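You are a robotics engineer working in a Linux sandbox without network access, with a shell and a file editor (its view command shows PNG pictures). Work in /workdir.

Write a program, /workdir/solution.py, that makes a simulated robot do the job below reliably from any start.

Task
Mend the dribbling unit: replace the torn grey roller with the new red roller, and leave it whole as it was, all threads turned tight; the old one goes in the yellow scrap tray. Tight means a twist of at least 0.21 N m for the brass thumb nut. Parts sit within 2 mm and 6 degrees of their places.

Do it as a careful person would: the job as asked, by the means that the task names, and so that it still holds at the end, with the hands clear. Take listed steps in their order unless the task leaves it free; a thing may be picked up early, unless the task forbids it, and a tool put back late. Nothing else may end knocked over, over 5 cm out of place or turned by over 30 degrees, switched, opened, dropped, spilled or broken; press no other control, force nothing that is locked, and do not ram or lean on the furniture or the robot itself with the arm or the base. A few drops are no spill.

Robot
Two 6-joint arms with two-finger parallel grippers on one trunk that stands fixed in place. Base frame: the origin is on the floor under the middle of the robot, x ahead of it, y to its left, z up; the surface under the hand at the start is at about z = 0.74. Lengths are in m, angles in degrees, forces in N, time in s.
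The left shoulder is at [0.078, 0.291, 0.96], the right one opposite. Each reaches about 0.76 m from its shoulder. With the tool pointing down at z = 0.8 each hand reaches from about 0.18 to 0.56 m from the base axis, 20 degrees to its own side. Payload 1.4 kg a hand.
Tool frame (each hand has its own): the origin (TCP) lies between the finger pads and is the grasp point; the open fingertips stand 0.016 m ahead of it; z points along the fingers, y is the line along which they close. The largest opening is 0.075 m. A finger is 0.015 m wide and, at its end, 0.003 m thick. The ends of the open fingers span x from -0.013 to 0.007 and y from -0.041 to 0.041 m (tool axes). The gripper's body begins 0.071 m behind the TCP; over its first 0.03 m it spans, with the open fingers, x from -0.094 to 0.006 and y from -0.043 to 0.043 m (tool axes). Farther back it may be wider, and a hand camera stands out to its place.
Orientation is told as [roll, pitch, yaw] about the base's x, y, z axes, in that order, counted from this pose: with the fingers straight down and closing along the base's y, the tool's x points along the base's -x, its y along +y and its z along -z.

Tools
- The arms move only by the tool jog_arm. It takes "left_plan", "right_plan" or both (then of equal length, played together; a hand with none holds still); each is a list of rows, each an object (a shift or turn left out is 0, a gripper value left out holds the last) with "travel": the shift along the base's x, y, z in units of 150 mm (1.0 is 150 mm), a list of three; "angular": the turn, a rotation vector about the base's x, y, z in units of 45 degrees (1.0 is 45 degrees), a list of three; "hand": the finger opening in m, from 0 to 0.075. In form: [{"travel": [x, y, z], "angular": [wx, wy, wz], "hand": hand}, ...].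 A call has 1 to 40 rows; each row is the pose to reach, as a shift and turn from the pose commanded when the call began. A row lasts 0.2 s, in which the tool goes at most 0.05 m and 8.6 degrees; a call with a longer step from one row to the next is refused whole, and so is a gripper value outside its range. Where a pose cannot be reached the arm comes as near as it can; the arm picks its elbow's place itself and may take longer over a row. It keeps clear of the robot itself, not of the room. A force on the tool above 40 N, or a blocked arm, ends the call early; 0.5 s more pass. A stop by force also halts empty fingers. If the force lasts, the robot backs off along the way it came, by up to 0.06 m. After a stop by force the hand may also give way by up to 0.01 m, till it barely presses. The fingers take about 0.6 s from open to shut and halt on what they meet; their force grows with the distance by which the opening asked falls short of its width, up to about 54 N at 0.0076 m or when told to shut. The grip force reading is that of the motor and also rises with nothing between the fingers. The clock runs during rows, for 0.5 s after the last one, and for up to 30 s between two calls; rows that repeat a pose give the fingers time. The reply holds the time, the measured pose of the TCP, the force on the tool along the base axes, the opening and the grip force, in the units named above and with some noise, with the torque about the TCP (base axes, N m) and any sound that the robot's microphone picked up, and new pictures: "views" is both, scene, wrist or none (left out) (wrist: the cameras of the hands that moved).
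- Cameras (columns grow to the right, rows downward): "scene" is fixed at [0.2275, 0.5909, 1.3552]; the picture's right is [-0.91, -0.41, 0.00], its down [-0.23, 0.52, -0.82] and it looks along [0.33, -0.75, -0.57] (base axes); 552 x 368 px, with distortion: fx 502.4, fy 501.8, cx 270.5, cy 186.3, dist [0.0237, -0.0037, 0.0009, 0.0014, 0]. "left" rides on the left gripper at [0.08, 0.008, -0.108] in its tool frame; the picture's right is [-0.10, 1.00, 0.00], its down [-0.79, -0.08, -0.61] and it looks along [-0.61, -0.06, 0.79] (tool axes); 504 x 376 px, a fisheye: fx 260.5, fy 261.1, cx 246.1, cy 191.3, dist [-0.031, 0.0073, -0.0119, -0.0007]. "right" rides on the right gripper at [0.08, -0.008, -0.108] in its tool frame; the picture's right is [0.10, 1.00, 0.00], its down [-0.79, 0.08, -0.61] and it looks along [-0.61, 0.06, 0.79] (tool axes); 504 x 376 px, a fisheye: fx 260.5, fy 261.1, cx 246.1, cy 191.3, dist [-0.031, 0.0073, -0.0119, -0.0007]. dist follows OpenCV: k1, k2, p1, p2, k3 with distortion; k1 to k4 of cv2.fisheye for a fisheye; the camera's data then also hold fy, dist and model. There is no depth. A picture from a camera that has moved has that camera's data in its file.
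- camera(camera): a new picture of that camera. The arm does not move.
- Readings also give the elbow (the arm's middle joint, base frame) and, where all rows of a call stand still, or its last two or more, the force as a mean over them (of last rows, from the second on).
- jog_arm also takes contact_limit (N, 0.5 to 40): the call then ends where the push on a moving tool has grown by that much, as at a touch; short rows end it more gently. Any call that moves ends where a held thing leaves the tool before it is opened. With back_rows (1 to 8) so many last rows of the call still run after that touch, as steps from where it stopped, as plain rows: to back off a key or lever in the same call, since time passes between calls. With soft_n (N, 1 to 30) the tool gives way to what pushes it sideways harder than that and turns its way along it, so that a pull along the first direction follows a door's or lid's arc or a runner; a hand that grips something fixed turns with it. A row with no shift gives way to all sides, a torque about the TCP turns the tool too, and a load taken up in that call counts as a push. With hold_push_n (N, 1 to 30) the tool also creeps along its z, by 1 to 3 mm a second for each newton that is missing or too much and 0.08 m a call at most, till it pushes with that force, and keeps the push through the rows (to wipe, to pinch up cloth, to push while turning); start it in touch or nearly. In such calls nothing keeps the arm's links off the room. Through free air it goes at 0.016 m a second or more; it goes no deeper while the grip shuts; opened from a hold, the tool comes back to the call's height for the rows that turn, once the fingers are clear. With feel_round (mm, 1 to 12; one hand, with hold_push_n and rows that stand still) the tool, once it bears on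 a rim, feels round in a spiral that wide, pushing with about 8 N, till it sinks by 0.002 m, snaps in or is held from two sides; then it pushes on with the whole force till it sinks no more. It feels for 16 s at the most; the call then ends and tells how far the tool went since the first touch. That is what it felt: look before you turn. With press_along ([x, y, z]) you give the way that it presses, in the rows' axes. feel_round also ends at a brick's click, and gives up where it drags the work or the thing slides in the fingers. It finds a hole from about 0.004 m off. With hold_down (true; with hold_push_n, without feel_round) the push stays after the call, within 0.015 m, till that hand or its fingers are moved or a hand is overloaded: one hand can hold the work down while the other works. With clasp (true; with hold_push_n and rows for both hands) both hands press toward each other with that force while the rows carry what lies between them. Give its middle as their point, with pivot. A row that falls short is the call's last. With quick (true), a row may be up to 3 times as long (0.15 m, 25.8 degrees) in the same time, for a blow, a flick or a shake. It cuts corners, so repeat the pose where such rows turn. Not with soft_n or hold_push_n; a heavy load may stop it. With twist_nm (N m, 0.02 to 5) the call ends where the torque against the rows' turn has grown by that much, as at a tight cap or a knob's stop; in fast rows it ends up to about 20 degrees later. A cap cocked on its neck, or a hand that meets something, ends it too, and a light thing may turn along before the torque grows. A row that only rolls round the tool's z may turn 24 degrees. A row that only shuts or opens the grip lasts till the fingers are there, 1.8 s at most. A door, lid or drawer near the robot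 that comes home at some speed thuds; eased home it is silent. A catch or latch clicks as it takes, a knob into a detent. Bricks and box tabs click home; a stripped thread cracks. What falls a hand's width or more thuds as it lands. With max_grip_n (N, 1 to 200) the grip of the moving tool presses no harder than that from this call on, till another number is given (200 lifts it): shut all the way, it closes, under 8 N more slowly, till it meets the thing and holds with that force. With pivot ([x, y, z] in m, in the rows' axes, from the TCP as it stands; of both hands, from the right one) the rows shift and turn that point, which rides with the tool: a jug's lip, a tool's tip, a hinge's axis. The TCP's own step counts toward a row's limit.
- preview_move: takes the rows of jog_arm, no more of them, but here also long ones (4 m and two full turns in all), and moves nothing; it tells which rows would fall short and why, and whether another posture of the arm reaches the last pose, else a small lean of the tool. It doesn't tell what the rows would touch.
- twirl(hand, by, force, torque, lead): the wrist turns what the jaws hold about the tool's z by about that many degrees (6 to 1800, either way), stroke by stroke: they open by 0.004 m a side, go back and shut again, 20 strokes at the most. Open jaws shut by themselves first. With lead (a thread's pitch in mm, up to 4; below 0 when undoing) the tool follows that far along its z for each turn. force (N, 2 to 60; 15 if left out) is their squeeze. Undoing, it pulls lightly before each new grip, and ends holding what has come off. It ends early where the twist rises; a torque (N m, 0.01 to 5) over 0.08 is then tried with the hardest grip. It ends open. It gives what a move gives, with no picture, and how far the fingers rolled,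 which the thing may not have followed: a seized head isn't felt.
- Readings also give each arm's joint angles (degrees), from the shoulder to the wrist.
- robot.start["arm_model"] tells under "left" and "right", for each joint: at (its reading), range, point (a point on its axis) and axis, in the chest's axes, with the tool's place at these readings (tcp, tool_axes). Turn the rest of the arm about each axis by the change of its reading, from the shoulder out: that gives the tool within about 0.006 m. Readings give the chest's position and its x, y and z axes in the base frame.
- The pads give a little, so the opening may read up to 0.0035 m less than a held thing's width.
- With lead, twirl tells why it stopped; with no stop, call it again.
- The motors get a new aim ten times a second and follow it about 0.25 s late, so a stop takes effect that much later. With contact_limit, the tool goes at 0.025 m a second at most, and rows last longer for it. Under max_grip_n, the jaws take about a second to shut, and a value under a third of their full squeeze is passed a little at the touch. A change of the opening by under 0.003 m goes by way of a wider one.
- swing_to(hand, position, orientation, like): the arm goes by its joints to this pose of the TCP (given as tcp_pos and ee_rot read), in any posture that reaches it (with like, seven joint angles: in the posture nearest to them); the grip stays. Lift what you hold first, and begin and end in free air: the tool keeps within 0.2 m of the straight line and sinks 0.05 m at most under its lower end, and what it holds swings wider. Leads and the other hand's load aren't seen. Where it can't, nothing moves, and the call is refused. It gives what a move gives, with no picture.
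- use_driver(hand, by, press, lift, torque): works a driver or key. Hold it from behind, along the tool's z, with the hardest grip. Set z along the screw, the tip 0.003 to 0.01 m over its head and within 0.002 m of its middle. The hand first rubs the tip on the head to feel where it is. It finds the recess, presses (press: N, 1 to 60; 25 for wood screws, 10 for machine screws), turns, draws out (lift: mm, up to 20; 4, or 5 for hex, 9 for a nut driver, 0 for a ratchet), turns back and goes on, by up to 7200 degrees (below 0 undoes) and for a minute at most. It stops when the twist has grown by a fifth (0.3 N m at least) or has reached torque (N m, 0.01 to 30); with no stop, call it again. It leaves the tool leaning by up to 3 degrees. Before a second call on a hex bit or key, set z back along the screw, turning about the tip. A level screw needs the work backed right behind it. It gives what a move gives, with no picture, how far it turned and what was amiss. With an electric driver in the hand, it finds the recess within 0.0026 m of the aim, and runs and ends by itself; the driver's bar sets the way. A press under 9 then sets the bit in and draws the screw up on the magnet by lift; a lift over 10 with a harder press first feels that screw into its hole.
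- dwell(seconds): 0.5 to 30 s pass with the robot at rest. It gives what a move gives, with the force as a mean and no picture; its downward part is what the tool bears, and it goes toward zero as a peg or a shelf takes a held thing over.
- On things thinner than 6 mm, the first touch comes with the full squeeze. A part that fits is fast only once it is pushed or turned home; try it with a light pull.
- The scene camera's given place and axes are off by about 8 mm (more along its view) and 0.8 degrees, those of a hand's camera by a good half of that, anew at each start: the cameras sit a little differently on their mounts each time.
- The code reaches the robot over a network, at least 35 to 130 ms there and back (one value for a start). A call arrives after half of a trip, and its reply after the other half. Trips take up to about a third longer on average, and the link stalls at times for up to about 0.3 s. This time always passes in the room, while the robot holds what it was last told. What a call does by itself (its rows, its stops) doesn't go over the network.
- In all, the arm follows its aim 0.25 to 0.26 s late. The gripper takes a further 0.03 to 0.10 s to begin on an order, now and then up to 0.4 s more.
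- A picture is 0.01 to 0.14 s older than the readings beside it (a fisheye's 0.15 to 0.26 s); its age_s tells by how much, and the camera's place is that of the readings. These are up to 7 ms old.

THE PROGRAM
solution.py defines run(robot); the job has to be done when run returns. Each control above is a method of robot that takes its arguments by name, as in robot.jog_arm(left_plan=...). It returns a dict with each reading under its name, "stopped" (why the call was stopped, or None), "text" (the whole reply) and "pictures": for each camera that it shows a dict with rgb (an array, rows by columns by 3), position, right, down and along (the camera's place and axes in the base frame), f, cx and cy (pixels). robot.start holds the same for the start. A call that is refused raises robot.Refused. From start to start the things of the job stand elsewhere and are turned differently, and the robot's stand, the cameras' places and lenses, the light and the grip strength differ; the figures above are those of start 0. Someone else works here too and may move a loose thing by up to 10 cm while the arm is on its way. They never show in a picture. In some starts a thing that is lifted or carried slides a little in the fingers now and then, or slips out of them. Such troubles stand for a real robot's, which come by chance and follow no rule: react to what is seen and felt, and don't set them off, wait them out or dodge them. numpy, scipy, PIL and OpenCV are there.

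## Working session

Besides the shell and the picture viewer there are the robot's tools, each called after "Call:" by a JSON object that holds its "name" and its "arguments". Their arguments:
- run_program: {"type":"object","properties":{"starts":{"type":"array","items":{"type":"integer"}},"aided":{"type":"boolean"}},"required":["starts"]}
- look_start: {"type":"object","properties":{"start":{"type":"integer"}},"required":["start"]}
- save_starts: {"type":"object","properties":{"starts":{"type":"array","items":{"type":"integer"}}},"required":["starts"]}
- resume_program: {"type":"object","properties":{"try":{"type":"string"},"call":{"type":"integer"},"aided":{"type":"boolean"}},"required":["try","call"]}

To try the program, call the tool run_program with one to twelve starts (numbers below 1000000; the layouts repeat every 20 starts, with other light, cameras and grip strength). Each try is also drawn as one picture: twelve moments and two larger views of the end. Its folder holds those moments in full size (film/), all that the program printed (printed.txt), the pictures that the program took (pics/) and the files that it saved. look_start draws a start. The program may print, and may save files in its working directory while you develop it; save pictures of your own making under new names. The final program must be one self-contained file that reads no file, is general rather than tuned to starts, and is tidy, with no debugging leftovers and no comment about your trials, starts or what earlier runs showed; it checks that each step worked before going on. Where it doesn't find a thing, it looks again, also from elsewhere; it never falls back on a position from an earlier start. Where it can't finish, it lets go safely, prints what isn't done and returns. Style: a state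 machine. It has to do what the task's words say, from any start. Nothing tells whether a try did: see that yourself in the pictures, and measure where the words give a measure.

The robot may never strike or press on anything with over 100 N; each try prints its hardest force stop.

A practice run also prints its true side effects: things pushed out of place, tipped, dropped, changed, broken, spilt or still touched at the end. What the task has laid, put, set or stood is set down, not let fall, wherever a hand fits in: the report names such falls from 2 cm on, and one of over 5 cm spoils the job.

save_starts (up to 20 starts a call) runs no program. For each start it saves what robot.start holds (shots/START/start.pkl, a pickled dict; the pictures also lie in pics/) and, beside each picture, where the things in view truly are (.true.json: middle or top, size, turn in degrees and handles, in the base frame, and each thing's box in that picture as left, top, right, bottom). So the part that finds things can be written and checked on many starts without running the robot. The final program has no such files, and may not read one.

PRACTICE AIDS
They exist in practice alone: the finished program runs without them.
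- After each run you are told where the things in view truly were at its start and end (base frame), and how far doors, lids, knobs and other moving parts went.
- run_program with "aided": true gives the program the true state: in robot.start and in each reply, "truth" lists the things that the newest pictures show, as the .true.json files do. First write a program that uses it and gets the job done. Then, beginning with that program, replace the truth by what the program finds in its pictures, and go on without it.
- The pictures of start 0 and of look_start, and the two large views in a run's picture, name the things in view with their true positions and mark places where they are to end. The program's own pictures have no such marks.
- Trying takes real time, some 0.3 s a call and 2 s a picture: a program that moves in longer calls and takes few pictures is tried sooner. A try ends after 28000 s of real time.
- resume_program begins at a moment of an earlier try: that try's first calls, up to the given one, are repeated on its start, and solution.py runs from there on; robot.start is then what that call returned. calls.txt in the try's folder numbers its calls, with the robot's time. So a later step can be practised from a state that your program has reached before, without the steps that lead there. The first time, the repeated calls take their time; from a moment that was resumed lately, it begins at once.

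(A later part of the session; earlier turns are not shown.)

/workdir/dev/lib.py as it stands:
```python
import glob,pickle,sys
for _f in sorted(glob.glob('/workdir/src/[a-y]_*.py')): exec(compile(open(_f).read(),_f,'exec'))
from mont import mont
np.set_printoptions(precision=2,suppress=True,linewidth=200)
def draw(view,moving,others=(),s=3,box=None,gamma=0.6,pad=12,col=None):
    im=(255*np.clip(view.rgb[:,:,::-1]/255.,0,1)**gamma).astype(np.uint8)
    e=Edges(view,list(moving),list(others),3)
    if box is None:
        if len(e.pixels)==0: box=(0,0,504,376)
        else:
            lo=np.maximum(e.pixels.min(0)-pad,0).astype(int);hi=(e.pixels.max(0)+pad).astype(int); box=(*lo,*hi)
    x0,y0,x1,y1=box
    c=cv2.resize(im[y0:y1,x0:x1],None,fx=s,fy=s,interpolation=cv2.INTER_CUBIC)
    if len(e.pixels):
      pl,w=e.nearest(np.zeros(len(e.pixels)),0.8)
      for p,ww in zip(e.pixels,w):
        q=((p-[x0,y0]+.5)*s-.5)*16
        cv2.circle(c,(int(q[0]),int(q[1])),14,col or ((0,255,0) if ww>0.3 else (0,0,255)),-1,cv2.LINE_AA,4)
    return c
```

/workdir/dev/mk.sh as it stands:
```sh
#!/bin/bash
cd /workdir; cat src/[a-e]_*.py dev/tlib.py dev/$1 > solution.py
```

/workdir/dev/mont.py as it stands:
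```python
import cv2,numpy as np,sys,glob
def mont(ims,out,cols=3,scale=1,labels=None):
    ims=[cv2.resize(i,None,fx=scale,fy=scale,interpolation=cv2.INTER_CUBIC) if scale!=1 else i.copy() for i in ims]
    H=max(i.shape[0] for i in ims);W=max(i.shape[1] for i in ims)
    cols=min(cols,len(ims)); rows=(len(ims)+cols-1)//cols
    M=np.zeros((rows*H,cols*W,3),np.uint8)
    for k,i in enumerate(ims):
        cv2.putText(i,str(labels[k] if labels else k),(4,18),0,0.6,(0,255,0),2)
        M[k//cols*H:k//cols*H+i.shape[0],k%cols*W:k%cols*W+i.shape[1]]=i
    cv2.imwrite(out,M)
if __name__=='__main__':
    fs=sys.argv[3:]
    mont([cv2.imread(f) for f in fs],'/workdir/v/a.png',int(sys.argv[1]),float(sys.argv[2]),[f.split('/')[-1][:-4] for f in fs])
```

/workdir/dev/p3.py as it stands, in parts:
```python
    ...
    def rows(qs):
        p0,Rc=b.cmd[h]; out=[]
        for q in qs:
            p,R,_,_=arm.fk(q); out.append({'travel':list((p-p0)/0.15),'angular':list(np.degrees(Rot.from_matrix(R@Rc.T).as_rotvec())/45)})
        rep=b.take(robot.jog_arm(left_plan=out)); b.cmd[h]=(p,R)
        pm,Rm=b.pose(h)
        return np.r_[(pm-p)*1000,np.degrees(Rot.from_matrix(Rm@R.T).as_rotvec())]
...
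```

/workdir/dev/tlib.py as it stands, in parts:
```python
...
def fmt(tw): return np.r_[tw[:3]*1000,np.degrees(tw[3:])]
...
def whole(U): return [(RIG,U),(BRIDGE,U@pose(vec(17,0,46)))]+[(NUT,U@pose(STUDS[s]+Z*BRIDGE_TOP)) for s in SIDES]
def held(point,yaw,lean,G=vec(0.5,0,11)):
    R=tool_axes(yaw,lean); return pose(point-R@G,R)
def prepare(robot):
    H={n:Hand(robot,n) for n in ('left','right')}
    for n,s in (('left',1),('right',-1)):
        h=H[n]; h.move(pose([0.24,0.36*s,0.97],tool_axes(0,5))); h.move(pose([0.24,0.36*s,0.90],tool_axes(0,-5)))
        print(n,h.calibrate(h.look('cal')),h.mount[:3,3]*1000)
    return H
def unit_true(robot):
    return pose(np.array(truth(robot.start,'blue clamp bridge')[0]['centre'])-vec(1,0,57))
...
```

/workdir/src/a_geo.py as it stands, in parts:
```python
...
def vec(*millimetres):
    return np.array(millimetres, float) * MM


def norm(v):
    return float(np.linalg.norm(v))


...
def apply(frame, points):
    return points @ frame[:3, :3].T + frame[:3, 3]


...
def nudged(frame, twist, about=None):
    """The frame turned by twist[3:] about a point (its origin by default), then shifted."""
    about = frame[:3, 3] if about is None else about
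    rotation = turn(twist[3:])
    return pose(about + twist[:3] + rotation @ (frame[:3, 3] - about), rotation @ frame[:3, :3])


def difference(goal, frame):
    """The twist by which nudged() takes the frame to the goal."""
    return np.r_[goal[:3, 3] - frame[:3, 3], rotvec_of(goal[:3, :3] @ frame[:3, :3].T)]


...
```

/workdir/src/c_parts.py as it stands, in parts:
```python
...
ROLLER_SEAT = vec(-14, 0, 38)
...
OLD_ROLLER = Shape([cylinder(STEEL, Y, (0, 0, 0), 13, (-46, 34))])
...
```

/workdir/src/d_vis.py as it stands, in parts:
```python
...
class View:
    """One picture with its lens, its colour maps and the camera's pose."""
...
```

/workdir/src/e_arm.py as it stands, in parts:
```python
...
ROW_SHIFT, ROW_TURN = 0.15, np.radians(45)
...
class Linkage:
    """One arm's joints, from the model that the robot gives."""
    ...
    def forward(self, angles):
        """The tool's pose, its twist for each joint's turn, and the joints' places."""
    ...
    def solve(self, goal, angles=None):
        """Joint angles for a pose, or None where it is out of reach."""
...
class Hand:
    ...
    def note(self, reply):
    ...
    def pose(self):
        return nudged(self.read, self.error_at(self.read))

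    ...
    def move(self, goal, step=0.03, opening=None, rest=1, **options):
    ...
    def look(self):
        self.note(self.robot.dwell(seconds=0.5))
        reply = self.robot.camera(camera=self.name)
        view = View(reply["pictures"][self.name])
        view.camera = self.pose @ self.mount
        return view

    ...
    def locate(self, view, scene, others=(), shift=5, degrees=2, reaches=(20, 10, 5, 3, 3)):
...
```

Call:
{"name": "run_program", "arguments": {"starts": [2,7], "aided": true}}

```text
start 2: the program crashed; ended at 234 s after 92 calls; force stops 0; side effects: drib nut is still touched; picture: runs/012_start2/film.png
truly, at the start (base frame, m): new red roller middle [0.512, 0.177, 0.753], turned 9.0 degrees; blue clamp bridge middle [0.491, 0.05, 0.797], turned -90.0 degrees; brass thumb nut middle [0.507, 0.102, 0.803], turned -90.0 degrees; brass thumb nut middle [0.507, -0.002, 0.803], turned -90.0 degrees; torn grey roller middle [0.476, 0.05, 0.778], turned -90.0 degrees; yellow scrap tray top [0.5, -0.21, 0.744], turned -90.0 degrees; sponge middle [0.24, 0.27, 0.756]; yellow scrap tray middle [0.5, -0.21, 0.757], turned -90.0 degrees; orange ball middle [0.49, 0.4, 0.765], turned -90.0 degrees
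truly, at the end (base frame, m): new red roller middle [0.512, 0.177, 0.753], turned 9.0 degrees; blue clamp bridge middle [0.492, 0.049, 0.797], turned -90.0 degrees; brass thumb nut middle [0.376, 0.093, 0.747], turned -127.0 degrees; brass thumb nut middle [0.507, -0.002, 0.803], turned -105.0 degrees; torn grey roller middle [0.476, 0.05, 0.778], turned -90.0 degrees; yellow scrap tray top [0.5, -0.21, 0.744], turned -90.0 degrees; yellow scrap tray middle [0.5, -0.21, 0.757], turned -90.0 degrees; leaflet middle [0.755, -0.008, 0.873], turned -95.0 degrees; sponge middle [0.24, 0.27, 0.756]; orange ball middle [0.49, 0.4, 0.765], turned -90.0 degrees; oil can middle [0.64, -0.45, 0.833], turned 60.0 degrees
7.2 0.0  
turn6 t205 lag [-26.10  18.17  -5.46   5.45   7.08  -4.63] F [-10.50   7.10   2.60] T [  0.06  -0.04  -0.14] o 17.4 0.0  
      [0.507, -0.002, 0.803] 0 turns 6.03 est 2.41 349.0
back t208 lag [-32.01  32.15  -6.40   8.61   8.80   5.96] F [-12.20  11.00   3.70] T [  0.14  -0.08   0.29] o 36.9 0.2  
turn7 t210 lag [-25.60  18.27  -5.40   5.40   6.96  -4.57] F [-11.20   6.90   1.50] T [  0.01   0.07  -0.08] o 17.3 0.0  
      [0.507, -0.002, 0.803] 0 turns 7.01 est 2.76 355.0
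back t213 lag [-31.61  26.75  -5.45   6.91   8.57   4.42] F [-13.20   9.80   3.20] T [  0.09  -0.13   0.24] o 36.6 0.0  
turn8 t216 lag [-25.30  17.67  -5.15   5.45   6.78  -4.36] F [-10.50   6.80   2.00] T [  0.00   0.05  -0.07] o 17.4 0.0  
      [0.507, -0.002, 0.803] 0 turns 7.99 est 3.10 351.0
back t219 lag [-31.91  29.05  -5.79   7.36   8.42   3.80] F [ -8.40   7.10   2.50] T [  0.12  -0.09   0.28] o 36.7 0.0  
turn9 t222 lag [-25.30  17.87  -5.09   5.30   6.71  -4.56] F [ -9.40   7.10   1.20] T [  0.07  -0.17  -0.10] o 17.2 0.1  
      [0.507, -0.002, 0.803] 0 turns 8.97 est 3.44 352.0
back t225 lag [-31.51  29.75  -5.94   7.67   8.59   3.73] F [-11.90  10.20   2.90] T [  0.07  -0.13   0.23] o 36.2 0.1  
turn10 t228 lag [-25.90  18.27  -5.34   5.37   7.04  -4.78] F [-11.20   7.30   1.90] T [ -0.03   0.04  -0.08] o 17.6 0.1  
      [0.507, -0.002, 0.803] 0 turns 9.96 est 3.79 356.0
back t231 lag [-31.31  27.35  -5.48   7.33   8.44   5.44] F [-11.60   9.90   3.10] T [  0.10  -0.10   0.22] o 37.4 0.1  
      moved back 1.0
turn11 t234 lag [  0.00   0.00   0.00   0.00   0.00   0.00] F [ -0.80  -0.20   0.60] T [  0.16   0.07   0.05] o 26.6 49.9 stopped in row 10 (left hand): the held thing left the tool; the commanded pose is now the measured one ['stopped in row 10 (left hand): the held thing left the tool; the commanded pose is now the measured one']
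      [0.507, -0.002, 0.803] 0 turns 9.96 est 4.13 0.0
Traceback (most recent call last):
  File "solution.py", line 708, in run
    unscrew(h,U,-1,W[:3],old,14); put(h,held(o+vec(-110,-20,9.5),-20,30),0.045)
    ~~~~~~~^^^^^^^^^^^^^^^^^^^^^
  File "solution.py", line 689, in unscrew
    if h.reply['stopped']: raise Trouble('stopped')
                           ^^^^^^^^^^^^^^^^^^^^^^^^
<run_path>.Trouble: stopped

start 7: the program crashed; ended at 249 s after 102 calls; force stops 0; side effects: drib nut is still touched; drib bridge is still touched; picture: runs/012_start7/film.png
truly, at the start (base frame, m): new red roller middle [0.404, 0.235, 0.753], turned -74.0 degrees; blue clamp bridge middle [0.541, 0.1, 0.797], turned -90.0 degrees; brass thumb nut middle [0.557, 0.152, 0.803], turned -90.0 degrees; brass thumb nut middle [0.557, 0.048, 0.803], turned -90.0 degrees; torn grey roller middle [0.526, 0.1, 0.778], turned -90.0 degrees; yellow scrap tray top [0.55, -0.16, 0.744], turned -90.0 degrees; sponge middle [0.29, 0.32, 0.756]; yellow scrap tray middle [0.55, -0.16, 0.757], turned -90.0 degrees; orange ball middle [0.54, 0.45, 0.765], turned -90.0 degrees
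truly, at the end (base frame, m): new red roller middle [0.404, 0.235, 0.753], turned -74.0 degrees; blue clamp bridge middle [0.542, 0.101, 0.797], turned -90.0 degrees; brass thumb nut middle [0.424, 0.144, 0.747], turned -85.0 degrees; brass thumb nut middle [0.557, 0.048, 0.803], turned 38.0 degrees; torn grey roller middle [0.526, 0.1, 0.778], turned -90.0 degrees; yellow scrap tray top [0.55, -0.16, 0.744], turned -90.0 degrees; yellow scrap tray middle [0.55, -0.16, 0.757], turned -90.0 degrees; leaflet middle [0.799, 0.076, 0.873], turned -96.0 degrees; sponge middle [0.29, 0.32, 0.756]; orange ball middle [0.54, 0.45, 0.765], turned -90.0 degrees
557, 0.048, 0.803] 0 turns 8.04 est 2.83 340.0
back t228 lag [-32.75  36.57  -4.26   9.13   8.91   6.37] F [-11.80  11.00   9.20] T [  0.04  -0.26   0.23] o 36.7 0.1  
      moved back -2.0
turn10 t230 lag [-23.08  14.88  -3.76   4.31   5.90  -4.33] F [-11.40   5.60   3.30] T [ -0.01  -0.06  -0.05] o 17.1 0.1  
      [0.557, 0.048, 0.803] 0 turns 9.00 est 3.12 350.0
back t233 lag [-32.75  35.67  -4.34   8.92   8.92   6.22] F [-12.20   8.90   9.60] T [  0.16  -0.22   0.20] o 36.9 0.0  
      moved back 1.0
turn11 t235 lag [-23.18  11.18  -3.24   3.52   5.93  -4.40] F [-10.10   4.40   5.30] T [ -0.06   0.04  -0.08] o 17.6 0.0  
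      [0.557, 0.048, 0.803] 0 turns 10.00 est 3.40 357.0
back t238 lag [-32.15  29.17  -3.93   7.04   8.79   4.33] F [-13.90   9.60   8.00] T [  0.09  -0.25   0.18] o 36.8 0.0  
      moved back 9.0
turn12 t240 lag [-23.28   7.98  -3.43   2.71   6.05  -4.66] F [-10.70   4.40   4.30] T [ -0.01   0.00  -0.13] o 17.7 0.2  
      [0.557, 0.048, 0.803] 0 turns 10.04 est 3.68 8.0
back t243 lag [-28.55  12.37  -2.01   3.11   8.42   4.76] F [-10.90   5.80   5.70] T [  0.06   0.00   0.16] o 36.9 0.1  
      moved back 57.0
turn13 t245 lag [-14.98  -3.52  -3.71  -0.41   4.11  -3.75] F [ -8.90   2.00   0.00] T [ -0.03   0.04  -0.06] o 18.1 1.4  
      [0.557, 0.048, 0.803] 0 turns 10.36 est 3.97 55.0
back t248 lag [-17.65   4.77   0.81   1.61  13.20  27.25] F [-16.60  -4.50   2.00] T [  0.25  -2.15   6.04] o 35.9 0.1  
      moved back 1.0
turn14 t249 lag [  0.00   0.00   0.00   0.00   0.00   0.00] F [ -1.10   1.90   0.90] T [ -0.39  -0.61   1.17] o 20.3 12.9 stopped in row 1 (left hand): the arm was blocked (hand on something outside); the commanded pose is now the measured one ['stops so far: 1', 'stopped in row 1 (left hand): the arm was blocked (hand on something outside); the commanded pose is now the measured one']
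      [0.557, 0.048, 0.803] 0 turns 11.36 est 4.25 359.0
Traceback (most recent call last):
  File "solution.py", line 708, in run
    unscrew(h,U,-1,W[:3],old,14); put(h,held(o+vec(-110,-20,9.5),-20,30),0.045)
    ~~~~~~~^^^^^^^^^^^^^^^^^^^^^
  File "solution.py", line 689, in unscrew
    if h.reply['stopped']: raise Trouble('stopped')
                           ^^^^^^^^^^^^^^^^^^^^^^^^
<run_path>.Trouble: stopped
```

```bash
cd /workdir; cut -c1-175 runs/012_start2/printed.txt | head -90
```

```text
left 0.8878472558825888 [ 79.81   8.26 -111.81]
right 0.8724379762946013 [ 80.11  -6.71 -106.12]
window -85.8863468675957 38.113653132404295
0.6396048838416714 [ -1.35   2.96   0.16  -0.84   1.01   2.21]
0.6588341506461118 [ -2.49   3.53   0.72   0.77   1.75   2.16]
down t25 lag [ -5.13  -0.12  -1.85  -0.48   1.18  -0.06] F [  1.90   0.50   8.60] T [  0.03   0.23  -0.04] o 38.2 0.4  
turn0 t28 lag [ -4.00   1.56   0.05   1.26   1.74  -3.55] F [ -3.40   0.90   1.20] T [  0.37   0.37  -0.08] o 25.9 54.4  
      [0.507, 0.102, 0.803] 0 turns 0.34 est 0.34 123.0
back t31 lag [  2.97  -1.22   0.70  -0.24  -0.36   1.67] F [ -5.20   1.40   0.60] T [  0.03  -0.04   0.03] o 37.9 0.0  
turn1 t34 lag [ -2.30   1.86   0.40   1.55   1.46  -3.49] F [ -3.50   2.70   1.60] T [  0.38   0.30  -0.05] o 26.8 48.4  
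      [0.507, 0.102, 0.804] 0 turns 0.68 est 0.69 120.0
back t38 lag [  4.47  -1.82   1.26  -0.15  -0.19   1.56] F [ -5.00   0.30   0.40] T [ -0.01  -0.05   0.02] o 37.6 0.1  
      moved back 1.0
turn2 t41 lag [ -2.20   2.36   0.56   1.38   1.24  -2.54] F [ -4.00   2.80   2.40] T [  0.38   0.49  -0.07] o 26.6 50.3  
      [0.507, 0.102, 0.804] 0 turns 1.02 est 1.03 122.0
back t45 lag [  4.07  -0.72   0.41  -0.35  -0.11   1.61] F [ -4.70   0.50   0.30] T [  0.03   0.00   0.05] o 37.8 0.2  
turn3 t48 lag [ -2.70   2.16  -0.09   1.61   1.37  -3.59] F [ -2.90   1.10   4.30] T [  0.35   0.27  -0.11] o 26.1 45.6  
      [0.507, 0.102, 0.804] 0 turns 1.35 est 1.38 119.0
back t52 lag [  1.87  -1.02   0.07   0.05  -0.01   0.86] F [ -5.40   1.10   0.80] T [  0.01  -0.04   0.06] o 37.7 0.0  
turn4 t55 lag [ -2.40   2.16   0.47   1.53   1.33  -3.44] F [ -2.40   1.50   2.50] T [  0.42   0.30  -0.09] o 26.8 48.6  
      [0.507, 0.102, 0.805] 0 turns 1.68 est 1.72 120.0
back t58 lag [  2.77  -0.42   0.43  -0.34  -0.36   1.77] F [ -4.60   1.90   0.70] T [  0.01  -0.06   0.08] o 37.8 0.0  
      moved back -2.0
turn5 t61 lag [ -2.70   2.16  -0.17   1.68   1.42  -3.64] F [ -2.50   1.30   2.70] T [  0.32   0.42  -0.07] o 26.9 49.7  
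      [0.507, 0.102, 0.805] 0 turns 2.01 est 2.07 121.0
back t65 lag [  3.17  -1.12   0.58  -0.15  -0.10   1.71] F [ -5.50   1.50   0.00] T [  0.03  -0.06   0.01] o 37.8 0.0  
      moved back 1.0
turn6 t68 lag [ -2.80   1.96   0.08   1.44   1.16  -2.34] F [ -3.40   2.10  -0.10] T [  0.38   0.34  -0.05] o 25.8 45.3  
      [0.507, 0.102, 0.805] 0 turns 2.35 est 2.41 121.0
back t72 lag [  3.97  -0.72  -0.46  -0.25  -0.10   1.81] F [ -4.70   0.70   1.20] T [  0.00  -0.04   0.06] o 38.0 0.1  
turn7 t75 lag [ -2.40   2.26  -0.56   1.54   1.32  -3.54] F [ -3.70   1.40   1.00] T [  0.42   0.34  -0.09] o 27.0 48.7  
      [0.507, 0.102, 0.806] 0 turns 2.68 est 2.76 120.0
back t78 lag [  3.97  -1.72   0.49  -0.35  -0.19   1.76] F [ -5.80   0.60   1.20] T [  0.03  -0.07   0.05] o 37.9 0.1  
      moved back 1.0
turn8 t81 lag [ -2.30   1.86   0.09   1.66   1.29  -3.48] F [ -2.80   1.90   2.00] T [  0.26   0.43  -0.08] o 26.4 48.0  
      [0.507, 0.102, 0.806] 0 turns 3.02 est 3.10 122.0
back t85 lag [  3.57  -1.52   1.05  -0.15  -0.19   1.86] F [ -3.90   2.00   0.90] T [  0.02   0.00  -0.01] o 37.5 0.1  
      moved back 1.0
turn9 t88 lag [ -3.30   1.96   0.35   1.55   1.46  -3.19] F [ -3.70   2.30   3.70] T [  0.34   0.25  -0.06] o 26.1 53.3  
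      [0.507, 0.102, 0.806] 0 turns 3.35 est 3.44 117.0
back t92 lag [  2.57  -0.82  -0.20  -0.35  -0.11   1.61] F [ -5.30   0.60   0.30] T [ -0.01  -0.05   0.01] o 37.5 0.1  
      moved back 1.0
turn10 t94 lag [ -2.40   2.16  -0.70   1.61   1.37  -3.49] F [ -3.40   2.10   0.60] T [  0.39   0.34  -0.08] o 27.1 48.7  
      [0.507, 0.102, 0.807] 0 turns 3.69 est 3.79 120.0
back t98 lag [  2.07  -0.72  -0.04  -0.15  -0.18   0.96] F [ -5.50   0.50   0.60] T [  0.00  -0.05   0.02] o 37.8 0.0  
      moved back 1.0
turn11 t101 lag [ -2.60   1.96  -0.34   1.32   1.79  -3.30] F [ -3.60   2.20   0.90] T [  0.26   0.34  -0.08] o 26.3 46.8  
      [0.507, 0.102, 0.807] 0 turns 4.03 est 4.13 122.0
back t104 lag [  4.97  -2.02   1.01  -0.44  -0.37   1.87] F [ -4.80   0.00  -0.10] T [  0.02   0.02   0.05] o 37.2 0.1  
      moved back 1.0
turn12 t107 lag [ -2.00   2.26   0.11   1.66   1.29  -3.28] F [ -4.10   2.20   3.00] T [  0.30   0.24  -0.08] o 26.2 44.5  
      [0.507, 0.102, 0.807] 0 turns 4.37 est 4.48 120.0
back t111 lag [  2.97  -0.62   0.17  -0.25  -0.10   1.71] F [ -5.90   1.50   0.70] T [  0.01   0.01   0.05] o 37.3 0.0  
      moved back 1.0
turn13 t114 lag [ -2.80   1.56  -0.33   1.68   1.42  -3.64] F [ -2.70   2.70   2.30] T [  0.33   0.40  -0.08] o 26.7 47.0  
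      [0.507, 0.102, 0.808] 0 turns 4.70 est 4.82 120.0
back t117 lag [  3.77  -1.62   0.23  -0.15  -0.19   1.76] F [ -4.60   1.60   0.00] T [ -0.02  -0.01   0.05] o 37.9 0.0  
      moved back 2.0
turn14 t121 lag [ -2.80   1.26  -1.17   1.49   1.54  -3.49] F [ -2.10   0.90   0.40] T [  0.36   0.34  -0.07] o 26.4 44.3  
      [0.507, 0.102, 0.808] 0 turns 5.04 est 5.17 121.0
back t124 lag [  4.17  -1.12   0.08  -0.25  -0.19   1.76] F [ -5.30   1.10   0.30] T [  0.01  -0.06   0.04] o 38.1 0.1  
      moved back 1.0
turn15 t127 lag [ -2.60   2.26  -0.62   1.63   1.18  -2.23] F [ -3.50   1.70   0.90] T [  0.41   0.34  -0.06] o 26.7 47.9  
      [0.507, 0.102, 0.808] 0 turns 5.38 est 5.51 121.0
back t131 lag [  3.37  -1.12   0.24  -0.15  -0.19   1.76] F [ -4.00   1.10   0.50] T [  0.01  -0.02   0.00] o 37.6 0.0  
turn16 t133 lag [ -2.80   1.36  -0.26   1.48   1.41  -3.34] F [ -2.10   0.50   2.60] T [  0.43   0.49  -0.06] o 26.8 48.9  
      [0.507, 0.102, 0.809] 0 turns 5.72 est 5.86 121.0
back t137 lag [  0.67  -0.32  -0.41  -0.05  -0.10   0.11] F [ -5.00  -0.10   0.60] T [  0.02   0.00   0.04] o 38.0 0.0  
      moved back 1.0
turn17 t140 lag [ -2.60   1.36  -0.41   1.00   1.34  -3.00] F [ -4.90   3.00   1.70] T [ -0.02   0.03  -0.04] o 25.9 45.9  
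      [0.507, 0.102, 0.809] 1 turns 6.05 est 6.20 119.0
pull t142 lag [ -2.50   0.26  -0.05   0.13   0.62  -0.16] F [  3.10  -1.80  -1.50] T [ -0.01   0.07  -0.03] o 25.9 46.1  
12.500000000000068 [0.508, 0.102, 0.82]
lift t143 lag [ -0.00   0.06  -0.25  -0.18   0.02  -0.12] F [  0.40   0.20  -2.20] T [ -0.05   0.02  -0.04] o 25.9 45.7  
[([0.51, 0.101, 0.843], -68.0, 3), ([0.507, -0.002, 0.803], -90.0, 0)]
put t150 lag [ -6.93   4.80   0.25   1.02   1.11  -0.28] F [-14.30   5.80  31.50] T [  0.16   0.02   0.13] o 25.9 45.7  
[{'name': 'new red roller', 'centre': [0.512, 0.177, 0.753], 'size': [0.108, 0.026, 0.026], 'yaw': 9.0, 'tilt': 0, 'foot_top_z': [0.74, 0.766]}, {'name': 'blue clamp bridge', 
window -96.03761387160891 27.96238612839109
0.6290744350656456 [ -1.95   2.16  -1.86  -0.16   1.16   2.00]
0.5777895946710211 [ -2.37   3.89  -1.21   1.05   1.76   2.18]
down t167 lag [ -3.81   1.55  -1.89   0.36   0.98  -0.08] F [  6.40  -2.80   3.30] T [  0.08   0.12   0.02] o 37.9 0.2  
turn0 t170 lag [ -7.10   0.27  -0.49   1.01   2.20  -3.63] F [ -5.80   0.90   1.60] T [  0.33   0.23  -0.06] o 25.9 54.2  
      [0.507, -0.002, 0.803] 0 turns 0.31 est 0.34 113.0
back t174 lag [-31.21  17.85  -1.24   4.29   8.37   3.16] F [-10.80   6.80   6.80] T [  0.07  -0.18   0.19] o 36.8 0.1  
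      moved back 15.0
turn1 t176 lag [-25.90  18.47  -4.64   5.60   6.92  -4.67] F [-10.90   7.10   2.90] T [ -0.08   0.02  -0.11] o 17.5 0.1  
      [0.507, -0.002, 0.803] 0 turns 1.31 est 0.69 344.0
back t179 lag [-32.31  32.25  -6.08   8.42   9.08   5.90] F [-11.20  10.40   4.70] T [  0.12  -0.12   0.28] o 37.1 0.1  
      moved back -4.0
turn2 t182 lag [-26.50  18.77  -5.48   5.60   6.92  -4.57] F [-10.60   7.80   2.40] T [  0.00   0.06  -0.08] o 17.4 0.1  
```

```bash
cd /workdir/dev; cat > q4.py <<'EOF'
from lib import *
for run in ('012_start2','012_start7'):
    D=pickle.load(open(f'/workdir/runs/{run}/log.pkl','rb')); S=D['start']
    chest=pose(S["chest position"], np.array(S["chest axes"]).T)
    L={n:Linkage(S['arm_model'][n],chest) for n in ('left','right')}
    print(run)
    for i,l in enumerate(D['calls']):
        if 9<i<40: continue
        if i>60: break
        k=L[l['hand']]; qa=k.solve(l['aim']); qr=k.solve(l['read'],qa)
        J=k.forward(qr)[1]; tau=J.T@np.r_[l['force'],l['torque']]
        print(i,l['hand'][0],l['n'],'q-aim',np.degrees(qr-qa),'lead',np.degrees(l['lead']).round(1),'tau',tau,'err',difference(l['read'],l['target'])[:3]*1000)
EOF
python3 q4.py; ls ../runs/012_start2/film
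```

```text
012_start2
0 l 9 q-aim [ 0.05  0.22 -0.01  0.28  0.65  0.91] lead [-0.  -0.4  0.4 -0.7 -0.4 -0.5] tau [ 0.14 -0.15 -0.74 -0.46 -0.05  0.03] err [-0.3  0.2 -1.4]
1 l 4 q-aim [-0.05  0.43 -0.18  0.19 -0.32 -0.38] lead [ 0.   0.4  0.4 -0.7  0.4  0.5] tau [-0.03  0.04  0.3   0.26  0.03 -0.03] err [-0.4  0.2 -3.8]
2 r 11 q-aim [-0.38  0.05 -0.11  0.42  0.33  0.37] lead [-0.   0.3  0.4 -0.7 -0.4 -0.5] tau [-0.17  0.28  0.72  0.36  0.13  0.03] err [-0.4 -1.1 -2.3]
3 r 4 q-aim [-0.16 -0.25  0.07  0.34 -0.46 -0.7 ] lead [ 0.   0.4  0.4 -0.7  0.4  0.5] tau [-0.14 -0.28 -0.38  0.08  0.18 -0.08] err [-1.7 -0.1 -2.4]
4 l 14 q-aim [ 0.13 -0.25 -0.15  1.05 -0.42  0.56] lead [ 0.   0.4 -0.4 -0.7  0.4 -0.5] tau [-0.32  0.19  1.12  0.88  0.08 -0.01] err [ 0.93 -2.05  1.62]
5 l 11 q-aim [ 0.01 -0.28  0.07 -0.35  0.54  0.77] lead [-0.   0.4 -0.4  0.7 -0.4 -0.5] tau [ 0.78  0.76  1.96  1.53 -0.18  0.3 ] err [0.31 0.4  0.59]
6 l 4 q-aim [-0.03 -0.42  0.05  1.17 -0.39  0.55] lead [-0.   0.4  0.4 -0.7 -0.4 -0.5] tau [-0.56 -4.   -2.63 -0.46 -0.24 -0.  ] err [-5.13 -0.12 -1.85]
7 l 10 q-aim [-0.06 -0.51  0.45 -0.23 -1.16 -4.42] lead [ 0.   0.4 -0.4  0.7  0.4  0.5] tau [ 0.37  0.44  1.29  1.26  0.05 -0.44] err [-4.    1.56  0.05]
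8 l 14 q-aim [ 0.12 -0.6   0.81 -2.18  0.76  2.43] lead [-0.   0.4 -0.4  0.7 -0.4 -0.5] tau [ 0.36  0.47  1.55  1.22 -0.09  0.23] err [ 2.97 -1.22  0.7 ]
9 l 10 q-aim [-0.05 -0.32  0.1  -0.21 -0.76 -4.47] lead [ 0.   0.4 -0.4  0.7  0.4  0.5] tau [-0.44  0.34  1.44  1.42  0.38 -0.47] err [-2.3   1.86  0.4 ]
40 l 14 q-aim [ 0.06 -0.33  0.44 -0.94  0.46  0.64] lead [-0.   0.4 -0.4  0.7 -0.4 -0.5] tau [ 0.99  0.38  1.35  1.1  -0.32  0.25] err [ 0.67 -0.32 -0.41]
41 l 10 q-aim [-0.11 -0.44  0.49 -0.57 -1.05 -3.87] lead [ 0.   0.4 -0.4  0.7  0.4  0.5] tau [-0.29  0.03  1.41  1.31  0.12 -0.26] err [-2.6   1.36 -0.41]
42 l 5 q-aim [-0.    0.37  0.38 -0.03 -0.67 -0.57] lead [ 0.  -0.4 -0.4  0.7  0.4  0.5] tau [ 0.19  0.3  -0.65 -0.73 -0.15  0.1 ] err [-2.5   0.26 -0.05]
43 l 5 q-aim [-0.12  0.29  0.69 -0.98 -0.66 -0.65] lead [ 0.  -0.4 -0.4  0.7  0.4  0.5] tau [-0.13  1.    0.55  0.03 -0.09 -0.02] err [-0.    0.06 -0.25]
44 l 10 q-aim [-0.05  0.15  0.22  0.48  0.37  0.62] lead [ 0.  -0.4  0.4 -0.7 -0.4 -0.5] tau [-0.05 -0.03 -1.02 -0.71  0.05  0.03] err [-2.53  1.4  -1.65]
45 l 4 q-aim [-0.03 -0.44  0.73  0.35  0.21  0.45] lead [ 0.   0.4  0.4 -0.7 -0.4 -0.5] tau [ 0.24 -0.59 -0.37 -0.1  -0.06  0.01] err [-6.33  3.5  -4.25]
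46 l 5 q-aim [ 0.02 -1.23  0.17  2.37  0.5   0.22] lead [ 0.   0.4  0.4 -0.7 -0.4 -0.5] tau [ 1.03 -7.94 -0.46  0.98 -0.02  0.03] err [-6.93  4.8   0.25]
47 l 2 q-aim [ 0.28 -1.19 -0.17  2.5  -0.8   0.69] lead [ 0.   0.4  0.4 -0.7 -0.4 -0.5] tau [ 2.43 -8.06 -0.74  0.95 -0.29  0.1 ] err [-8.63 -1.2   0.95]
48 l 3 q-aim [-0.2   0.25  0.6  -1.18 -0.51  0.07] lead [ 0.  -0.4 -0.4  0.7 -0.4 -0.5] tau [-0.17  0.83  0.49  0.08  0.03  0.01] err [ 0.17 -1.9   0.85]
49 l 3 q-aim [-0.03  0.27  0.37 -1.04 -0.36 -0.05] lead [ 0.  -0.4 -0.4  0.7 -0.4 -0.5] tau [-0.09  0.8   0.59  0.1  -0.02  0.02] err [ 0.47 -2.9   1.65]
50 l 7 q-aim [ 0.11 -0.22  0.48 -0.82  0.46  0.74] lead [-0.   0.4 -0.4  0.7 -0.4 -0.5] tau [ 0.25  0.81  1.65  1.17 -0.04  0.06] err [-0.39 -0.6  -1.55]
51 l 11 q-aim [ 0.05 -0.66  1.18 -1.47  0.56  0.8 ] lead [-0.   0.4 -0.4  0.7 -0.4 -0.5] tau [ 0.64  1.36  2.22  1.92 -0.12  0.31] err [ 0.41  0.02 -0.94]
52 l 4 q-aim [ 0.05  0.44 -0.47  1.6   0.27  0.46] lead [-0.  -0.3  0.4 -0.7 -0.4 -0.5] tau [-0.69 -2.57 -2.7  -1.63  0.06 -0.22] err [-3.81  1.55 -1.89]
53 l 10 q-aim [ 0.07 -0.62  0.62  0.1  -1.97 -4.1 ] lead [ 0.   0.4 -0.4  0.7  0.4  0.5] tau [ 1.45  0.29  1.35  1.53 -0.29 -0.38] err [-7.1   0.27 -0.49]
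54 l 10 q-aim [-0.04 -0.88  0.96  7.05  0.64  3.98] lead [-0.   0.4 -0.4  0.7 -0.4 -0.5] tau [ 0.02 -1.57  1.66  2.91 -0.07  0.63] err [-31.21  17.85  -1.24]
55 l 10 q-aim [ 0.05 -0.62  1.02  5.62 -1.46 -5.49] lead [ 0.   0.4 -0.4  0.7  0.4  0.5] tau [ 0.29  0.46  2.89  3.03 -0.12 -0.55] err [-25.9   18.47  -4.64]
56 l 10 q-aim [-0.31 -0.49  0.81  8.61  4.22  6.07] lead [-0.   0.4 -0.4  0.7 -0.4 -0.5] tau [-1.62 -0.07  2.93  3.57  0.61  0.76] err [-32.31  32.25  -6.08]
57 l 10 q-aim [ 0.06 -0.74  1.43  5.38 -1.44 -5.36] lead [ 0.   0.4 -0.4  0.7  0.4  0.5] tau [-0.12  0.83  3.18  3.17  0.02 -0.58] err [-26.5   18.77  -5.48]
58 l 10 q-aim [-0.29 -0.86  1.5   8.04  4.27  5.99] lead [-0.   0.4 -0.4  0.7 -0.4 -0.5] tau [-0.88  0.25  3.27  3.73  0.37  0.77] err [-32.21  32.25  -6.02]
59 l 10 q-aim [-0.02 -0.42  0.68  5.9  -1.65 -5.24] lead [ 0.   0.4 -0.4  0.7  0.4  0.5] tau [ 0.04  0.06  2.6   2.97  0.07 -0.57] err [-25.8   18.37  -5.02]
60 l 10 q-aim [-0.27 -0.69  1.22  8.15  4.24  6.2 ] lead [-0.   0.4 -0.4  0.7 -0.4 -0.5] tau [-1.19  0.11  2.99  3.53  0.51  0.76] err [-32.11  31.75  -6.17]
012_start7
0 l 9 q-aim [0.18 0.1  0.04 0.38 0.55 0.83] lead [-0.  -0.4  0.4 -0.7 -0.4 -0.5] tau [ 0.07 -0.14 -0.89 -0.58 -0.05  0.04] err [-0.7 -0.6 -1.2]
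1 l 4 q-aim [-0.1  -0.22 -0.11  0.32 -0.61 -0.65] lead [ 0.   0.4  0.4 -0.7  0.4  0.5] tau [-0.21 -0.11 -0.04  0.2   0.21 -0.1 ] err [-0.5 -0.3 -2. ]
2 r 11 q-aim [ 0.22 -0.06 -0.28  0.58  0.45  1.06] lead [-0.   0.2  0.4 -0.7 -0.4 -0.5] tau [ 0.12 -0.14 -0.16  0.11 -0.09  0.11] err [ 0.   1.  -1.2]
3 r 4 q-aim [-0.17 -0.1  -0.09  0.78 -0.55 -0.71] lead [ 0.   0.4  0.4 -0.7  0.4  0.5] tau [ 0.06 -0.01  0.29  0.37 -0.1   0.05] err [-2.7  0.4 -1.9]
4 l 14 q-aim [-0.01 -0.22 -0.01  0.69 -0.54  0.52] lead [ 0.   0.4 -0.4 -0.7  0.4 -0.2] tau [ 0.06  1.35  2.42  1.63 -0.04  0.04] err [ 1.86 -1.45  1.12]
5 l 11 q-aim [-0.   -0.3   0.22 -0.77  0.35  0.63] lead [-0.   0.4 -0.4  0.7 -0.4 -0.5] tau [ 0.75  1.02  2.07  1.7  -0.19  0.33] err [ 1.11 -0.09  0.39]
6 l 4 q-aim [ 0.07 -0.31 -0.23  0.88  0.08  0.22] lead [-0.   0.4  0.4 -0.7 -0.4 -0.3] tau [-0.78 -2.69 -2.01 -0.65  0.02 -0.09] err [-2.28 -0.82 -1.6 ]
7 l 10 q-aim [-0.09 -0.66  1.12 -2.04 -1.28 -3.75] lead [ 0.   0.4 -0.4  0.7  0.4  0.5] tau [-0.03  1.67  1.95  1.38 -0.02 -0.37] err [ 0.18 -1.14 -0.8 ]
8 l 14 q-aim [ 0.06 -0.43  0.44 -1.81  0.77  2.3 ] lead [-0.   0.4 -0.4  0.7 -0.4 -0.5] tau [-0.04  0.56  1.74  1.55  0.01  0.27] err [ 3.42 -0.42  0.65]
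9 l 10 q-aim [-0.07 -0.33  0.41 -1.39 -1.05 -3.62] lead [ 0.   0.4 -0.4  0.7  0.4  0.5] tau [-0.22  0.89  1.48  1.26  0.15 -0.37] err [ 0.58 -0.84 -0.35]
40 l 14 q-aim [ 0.05 -0.22  0.25 -1.92  0.59  2.5 ] lead [-0.   0.4 -0.4  0.7 -0.4 -0.5] tau [ 0.43  1.    1.87  1.46 -0.09  0.25] err [ 4.12 -1.02  0.04]
41 l 10 q-aim [-0.09 -0.63  1.22 -2.31 -1.02 -3.81] lead [ 0.   0.4 -0.4  0.7  0.4  0.5] tau [-0.57  0.8   1.12  0.98  0.2  -0.35] err [ 0.98 -0.64 -1.16]
42 l 5 q-aim [-0.17  1.29  0.85 -2.01 -0.85 -0.07] lead [ 0.  -0.4 -0.4  0.7  0.4  0.5] tau [-0.34  6.63  1.61 -1.87 -0.37  0.3 ] err [ 1.48 -0.84 -9.2 ]
43 l 5 q-aim [-0.02 -0.28 -0.15  0.16 -0.12 -0.08] lead [ 0.   0.4  0.4 -0.7  0.4  0.5] tau [-0.26 -0.37  1.24  1.65  0.17 -0.29] err [ 0.88  0.26 -2.  ]
44 l 14 q-aim [ 0.07 -0.06  0.02 -0.98  0.54  1.41] lead [-0.   0.4 -0.4  0.7 -0.4 -0.5] tau [ 0.62  0.44  1.55  1.42 -0.18  0.26] err [ 1.72 -0.52 -0.8 ]
45 l 10 q-aim [-0.05 -0.65  1.27 -2.36 -0.68 -3.33] lead [ 0.   0.4 -0.4  0.7  0.4  0.5] tau [-0.83  0.85  1.71  1.37  0.23 -0.28] err [ 1.38 -0.34 -1.1 ]
46 l 5 q-aim [-0.05  0.72 -0.41  0.06 -0.2  -0.22] lead [ 0.  -0.4 -0.4  0.7  0.4  0.5] tau [ 0.28 -0.56 -1.64 -1.52 -0.09  0.26] err [0.68 0.46 1.2 ]
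47 l 5 q-aim [ 0.04  0.33  0.74 -0.8  -0.25 -0.28] lead [ 0.  -0.4 -0.4  0.7  0.4  0.5] tau [-0.26  1.22  0.69  0.06 -0.01 -0.02] err [-0.62 -0.04 -0.6 ]
48 l 12 q-aim [-0.18  0.32  0.11  0.49  0.19  0.42] lead [ 0.  -0.4  0.4 -0.7 -0.4 -0.5] tau [-0.04  0.1  -0.87 -0.67  0.06  0.04] err [-2.22  1.12 -2.1 ]
49 l 4 q-aim [-0.04 -0.18  0.15  0.75  0.17  0.3 ] lead [ 0.   0.4  0.4 -0.7 -0.4 -0.5] tau [-0.26 -0.26 -0.11  0.01  0.12 -0.  ] err [-5.22  1.42 -4.1 ]
50 l 5 q-aim [-0.06 -0.84 -0.22  2.    0.34  0.29] lead [ 0.   0.4  0.4 -0.7 -0.4 -0.5] tau [ 0.49 -6.38 -1.64  0.27  0.01  0.07] err [-5.02  2.02  0.2 ]
51 l 2 q-aim [ 0.07 -1.18 -0.24  2.18 -0.44  0.67] lead [ 0.   0.4  0.4 -0.7 -0.4 -0.5] tau [ 0.24 -1.84 -1.15 -0.35  0.02  0.06] err [-5.82 -1.38  2.3 ]
52 l 3 q-aim [-0.15  0.5   0.19 -0.91 -0.46  0.25] lead [ 0.  -0.4 -0.4  0.7 -0.4 -0.5] tau [ 0.31  1.08  0.89  0.3  -0.16  0.07] err [ 1.48 -2.48  0.9 ]
53 l 3 q-aim [ 0.08  0.43  0.07 -0.81 -0.34  0.27] lead [ 0.  -0.4 -0.4  0.7 -0.4 -0.5] tau [ 0.    0.53  0.22 -0.08 -0.02 -0.03] err [ 1.28 -3.78  2.  ]
54 l 7 q-aim [-0.07 -0.2   0.31 -0.94  0.22  0.46] lead [ 0.   0.4 -0.4  0.7 -0.4 -0.5] tau [-0.06 -0.28 -0.26 -0.15  0.07  0.05] err [ 0.93 -0.95 -0.7 ]
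55 l 9 q-aim [-0.02  0.01 -0.32 -0.28  0.39  0.65] lead [-0.   0.4 -0.4  0.7 -0.4 -0.5] tau [ 0.65  1.06  2.03  1.89 -0.16  0.32] err [ 0.77  0.19 -0.08]
56 l 4 q-aim [ 0.09 -0.16 -0.37  0.99  0.37  0.2 ] lead [-0.   0.4  0.1 -0.7 -0.4 -0.5] tau [ 0.45 -0.29  1.41  1.94 -0.27  0.33] err [-0.45 -0.33 -0.83]
57 l 8 q-aim [-0.06 -0.84  1.57 -2.33 -1.16 -3.64] lead [ 0.   0.4 -0.4  0.7  0.4  0.5] tau [-0.61  0.74  1.38  1.38  0.27 -0.36] err [ 0.52 -0.92 -0.73]
58 l 9 q-aim [-0.11 -0.81  0.12  6.74  0.96  4.5 ] lead [-0.   0.4 -0.4  0.7 -0.4 -0.5] tau [-0.22 -3.65  0.65  3.09 -0.2   0.65] err [-27.95  12.47   1.39]
59 l 8 q-aim [ 0.28 -0.98  1.31  1.1  -3.58 -3.55] lead [ 0.   0.4 -0.4  0.7  0.4  0.5] tau [ 1.7  -0.02  1.74  2.17 -0.48 -0.31] err [-15.28  -3.62  -1.71]
60 l 9 q-aim [-0.09 -0.94  0.8   6.51  1.39  5.48] lead [-0.   0.4 -0.4  0.7 -0.4 -0.5] tau [-0.42 -3.01  0.94  3.09 -0.01  0.55] err [-29.95  13.87  -0.79]
00_0s.png
01_17s.png
02_34s.png
03_48s.png
04_68s.png
05_88s.png
06_107s.png
07_127s.png
08_155s.png
09_174s.png
10_208s.png
11_234s.png
```

View /workdir/runs/012_start2/film.png

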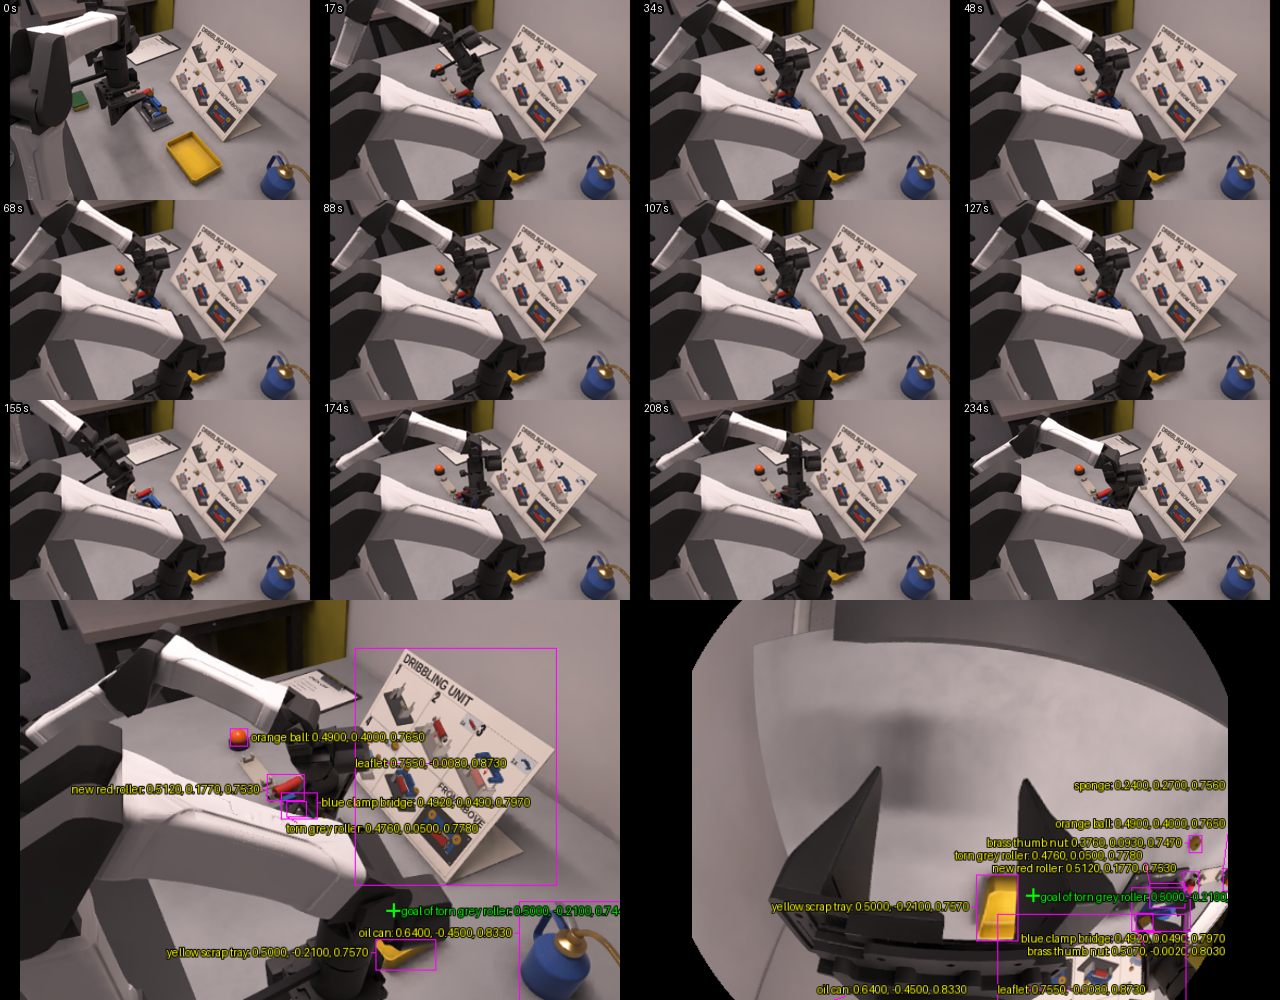

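```bash
cd /workdir; cat > dev/p11.py <<'EOF'
def run(robot):
    H=prepare(robot); U=unit_true(robot); h=H['left']; old=[(OLD_ROLLER,U@pose(ROLLER_SEAT))]; W=whole(U); rng=np.random.default_rng(0)
    g=held(apply(U,vec(-10,20,130)),-25,25); h.move(g); f=h.locate(h.look(),W,old,8,3,(40,24,12,6,3,3)); print(f.match,fmt(h.offset))
    qe=h.linkage.solve(h.target,h.angles); R=[]
    def raw(Q,**o):
        aims=[h.linkage.forward(q)[0] for q in Q]; rows=[]
        for a in aims:
            t=difference(a,h.aim); rows.append({"travel":(t[:3]/ROW_SHIFT).tolist(),"angular":(t[3:]/ROW_TURN).tolist()})
        t0=h.reply['clock']; r=robot.jog_arm(left_plan=rows,**o); h.note(r); h.aim=h.target=aims[-1]; h.lead=0*h.lead
        if r['stopped'] or any(k.startswith('left hand') for k in r): print(r['text'])
        return r,r['clock']-t0
    k=0
    while k<22:
        v=np.radians(rng.choice([-1,1],6)*rng.uniform(0.5,1,6)*np.array([25,25,35,55,55,70])*(1 if k%2 else 0.6)); n=3
        Q=[qe-v*0.2*(n-i) for i in range(n+1)]; P=[h.linkage.forward(q)[0] for q in Q]
        if min(p[2,3] for p in P)<0.868 or max(p[0,3] for p in P)>0.54 or min(p[1,3] for p in P)<-0.1: continue
        if max(np.degrees(norm(difference(a,b)[3:])) for a,b in zip(P,P[1:]))>25 or min(apply(p,vec(80,8,-108))[2] for p in P)<0.88: continue
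        if np.any(Q[0]<h.linkage.limits[0]+0.1) or np.any(Q[0]>h.linkage.limits[1]-0.1) or Q[0][2]<0.7: continue
        k+=1
        raw([qe+(Q[0]-qe)*i/10 for i in range(1,11)]+[Q[0]]*2)
        r,dt=raw(Q[1:]+[Q[-1]]*(k>18),quick=True,views='wrist'); pic=r['pictures']['left']; read=h.read
        view=View(pic); view.camera=h.pose@h.mount; off=h.offset
        fit=h.locate(view,W,old,15,4,(60,40,24,12,6,3,3)); seen=nudged(h.pose,-off); h.offset=off
        h.note(robot.dwell(seconds=1.0))
        qs,qr,qf=[h.linkage.solve(p,qe) for p in (seen,read,h.read)]
        R.append(dict(v=v,age=pic['age_s'],qs=qs,qr=qr,qf=qf,qe=qe,match=fit.match,dt=dt,rest=k>18))
        print('%.2f %.2f %.2f'%(dt,pic['age_s'],fit.match),(qf-qs)/v*1000,(qf-qr)/v*1000,np.degrees(qe-qf)*np.sign(v))
    pickle.dump(R,open('dyn.pkl','wb'))
EOF
dev/mk.sh p11.py
```

```text
(no output)
```

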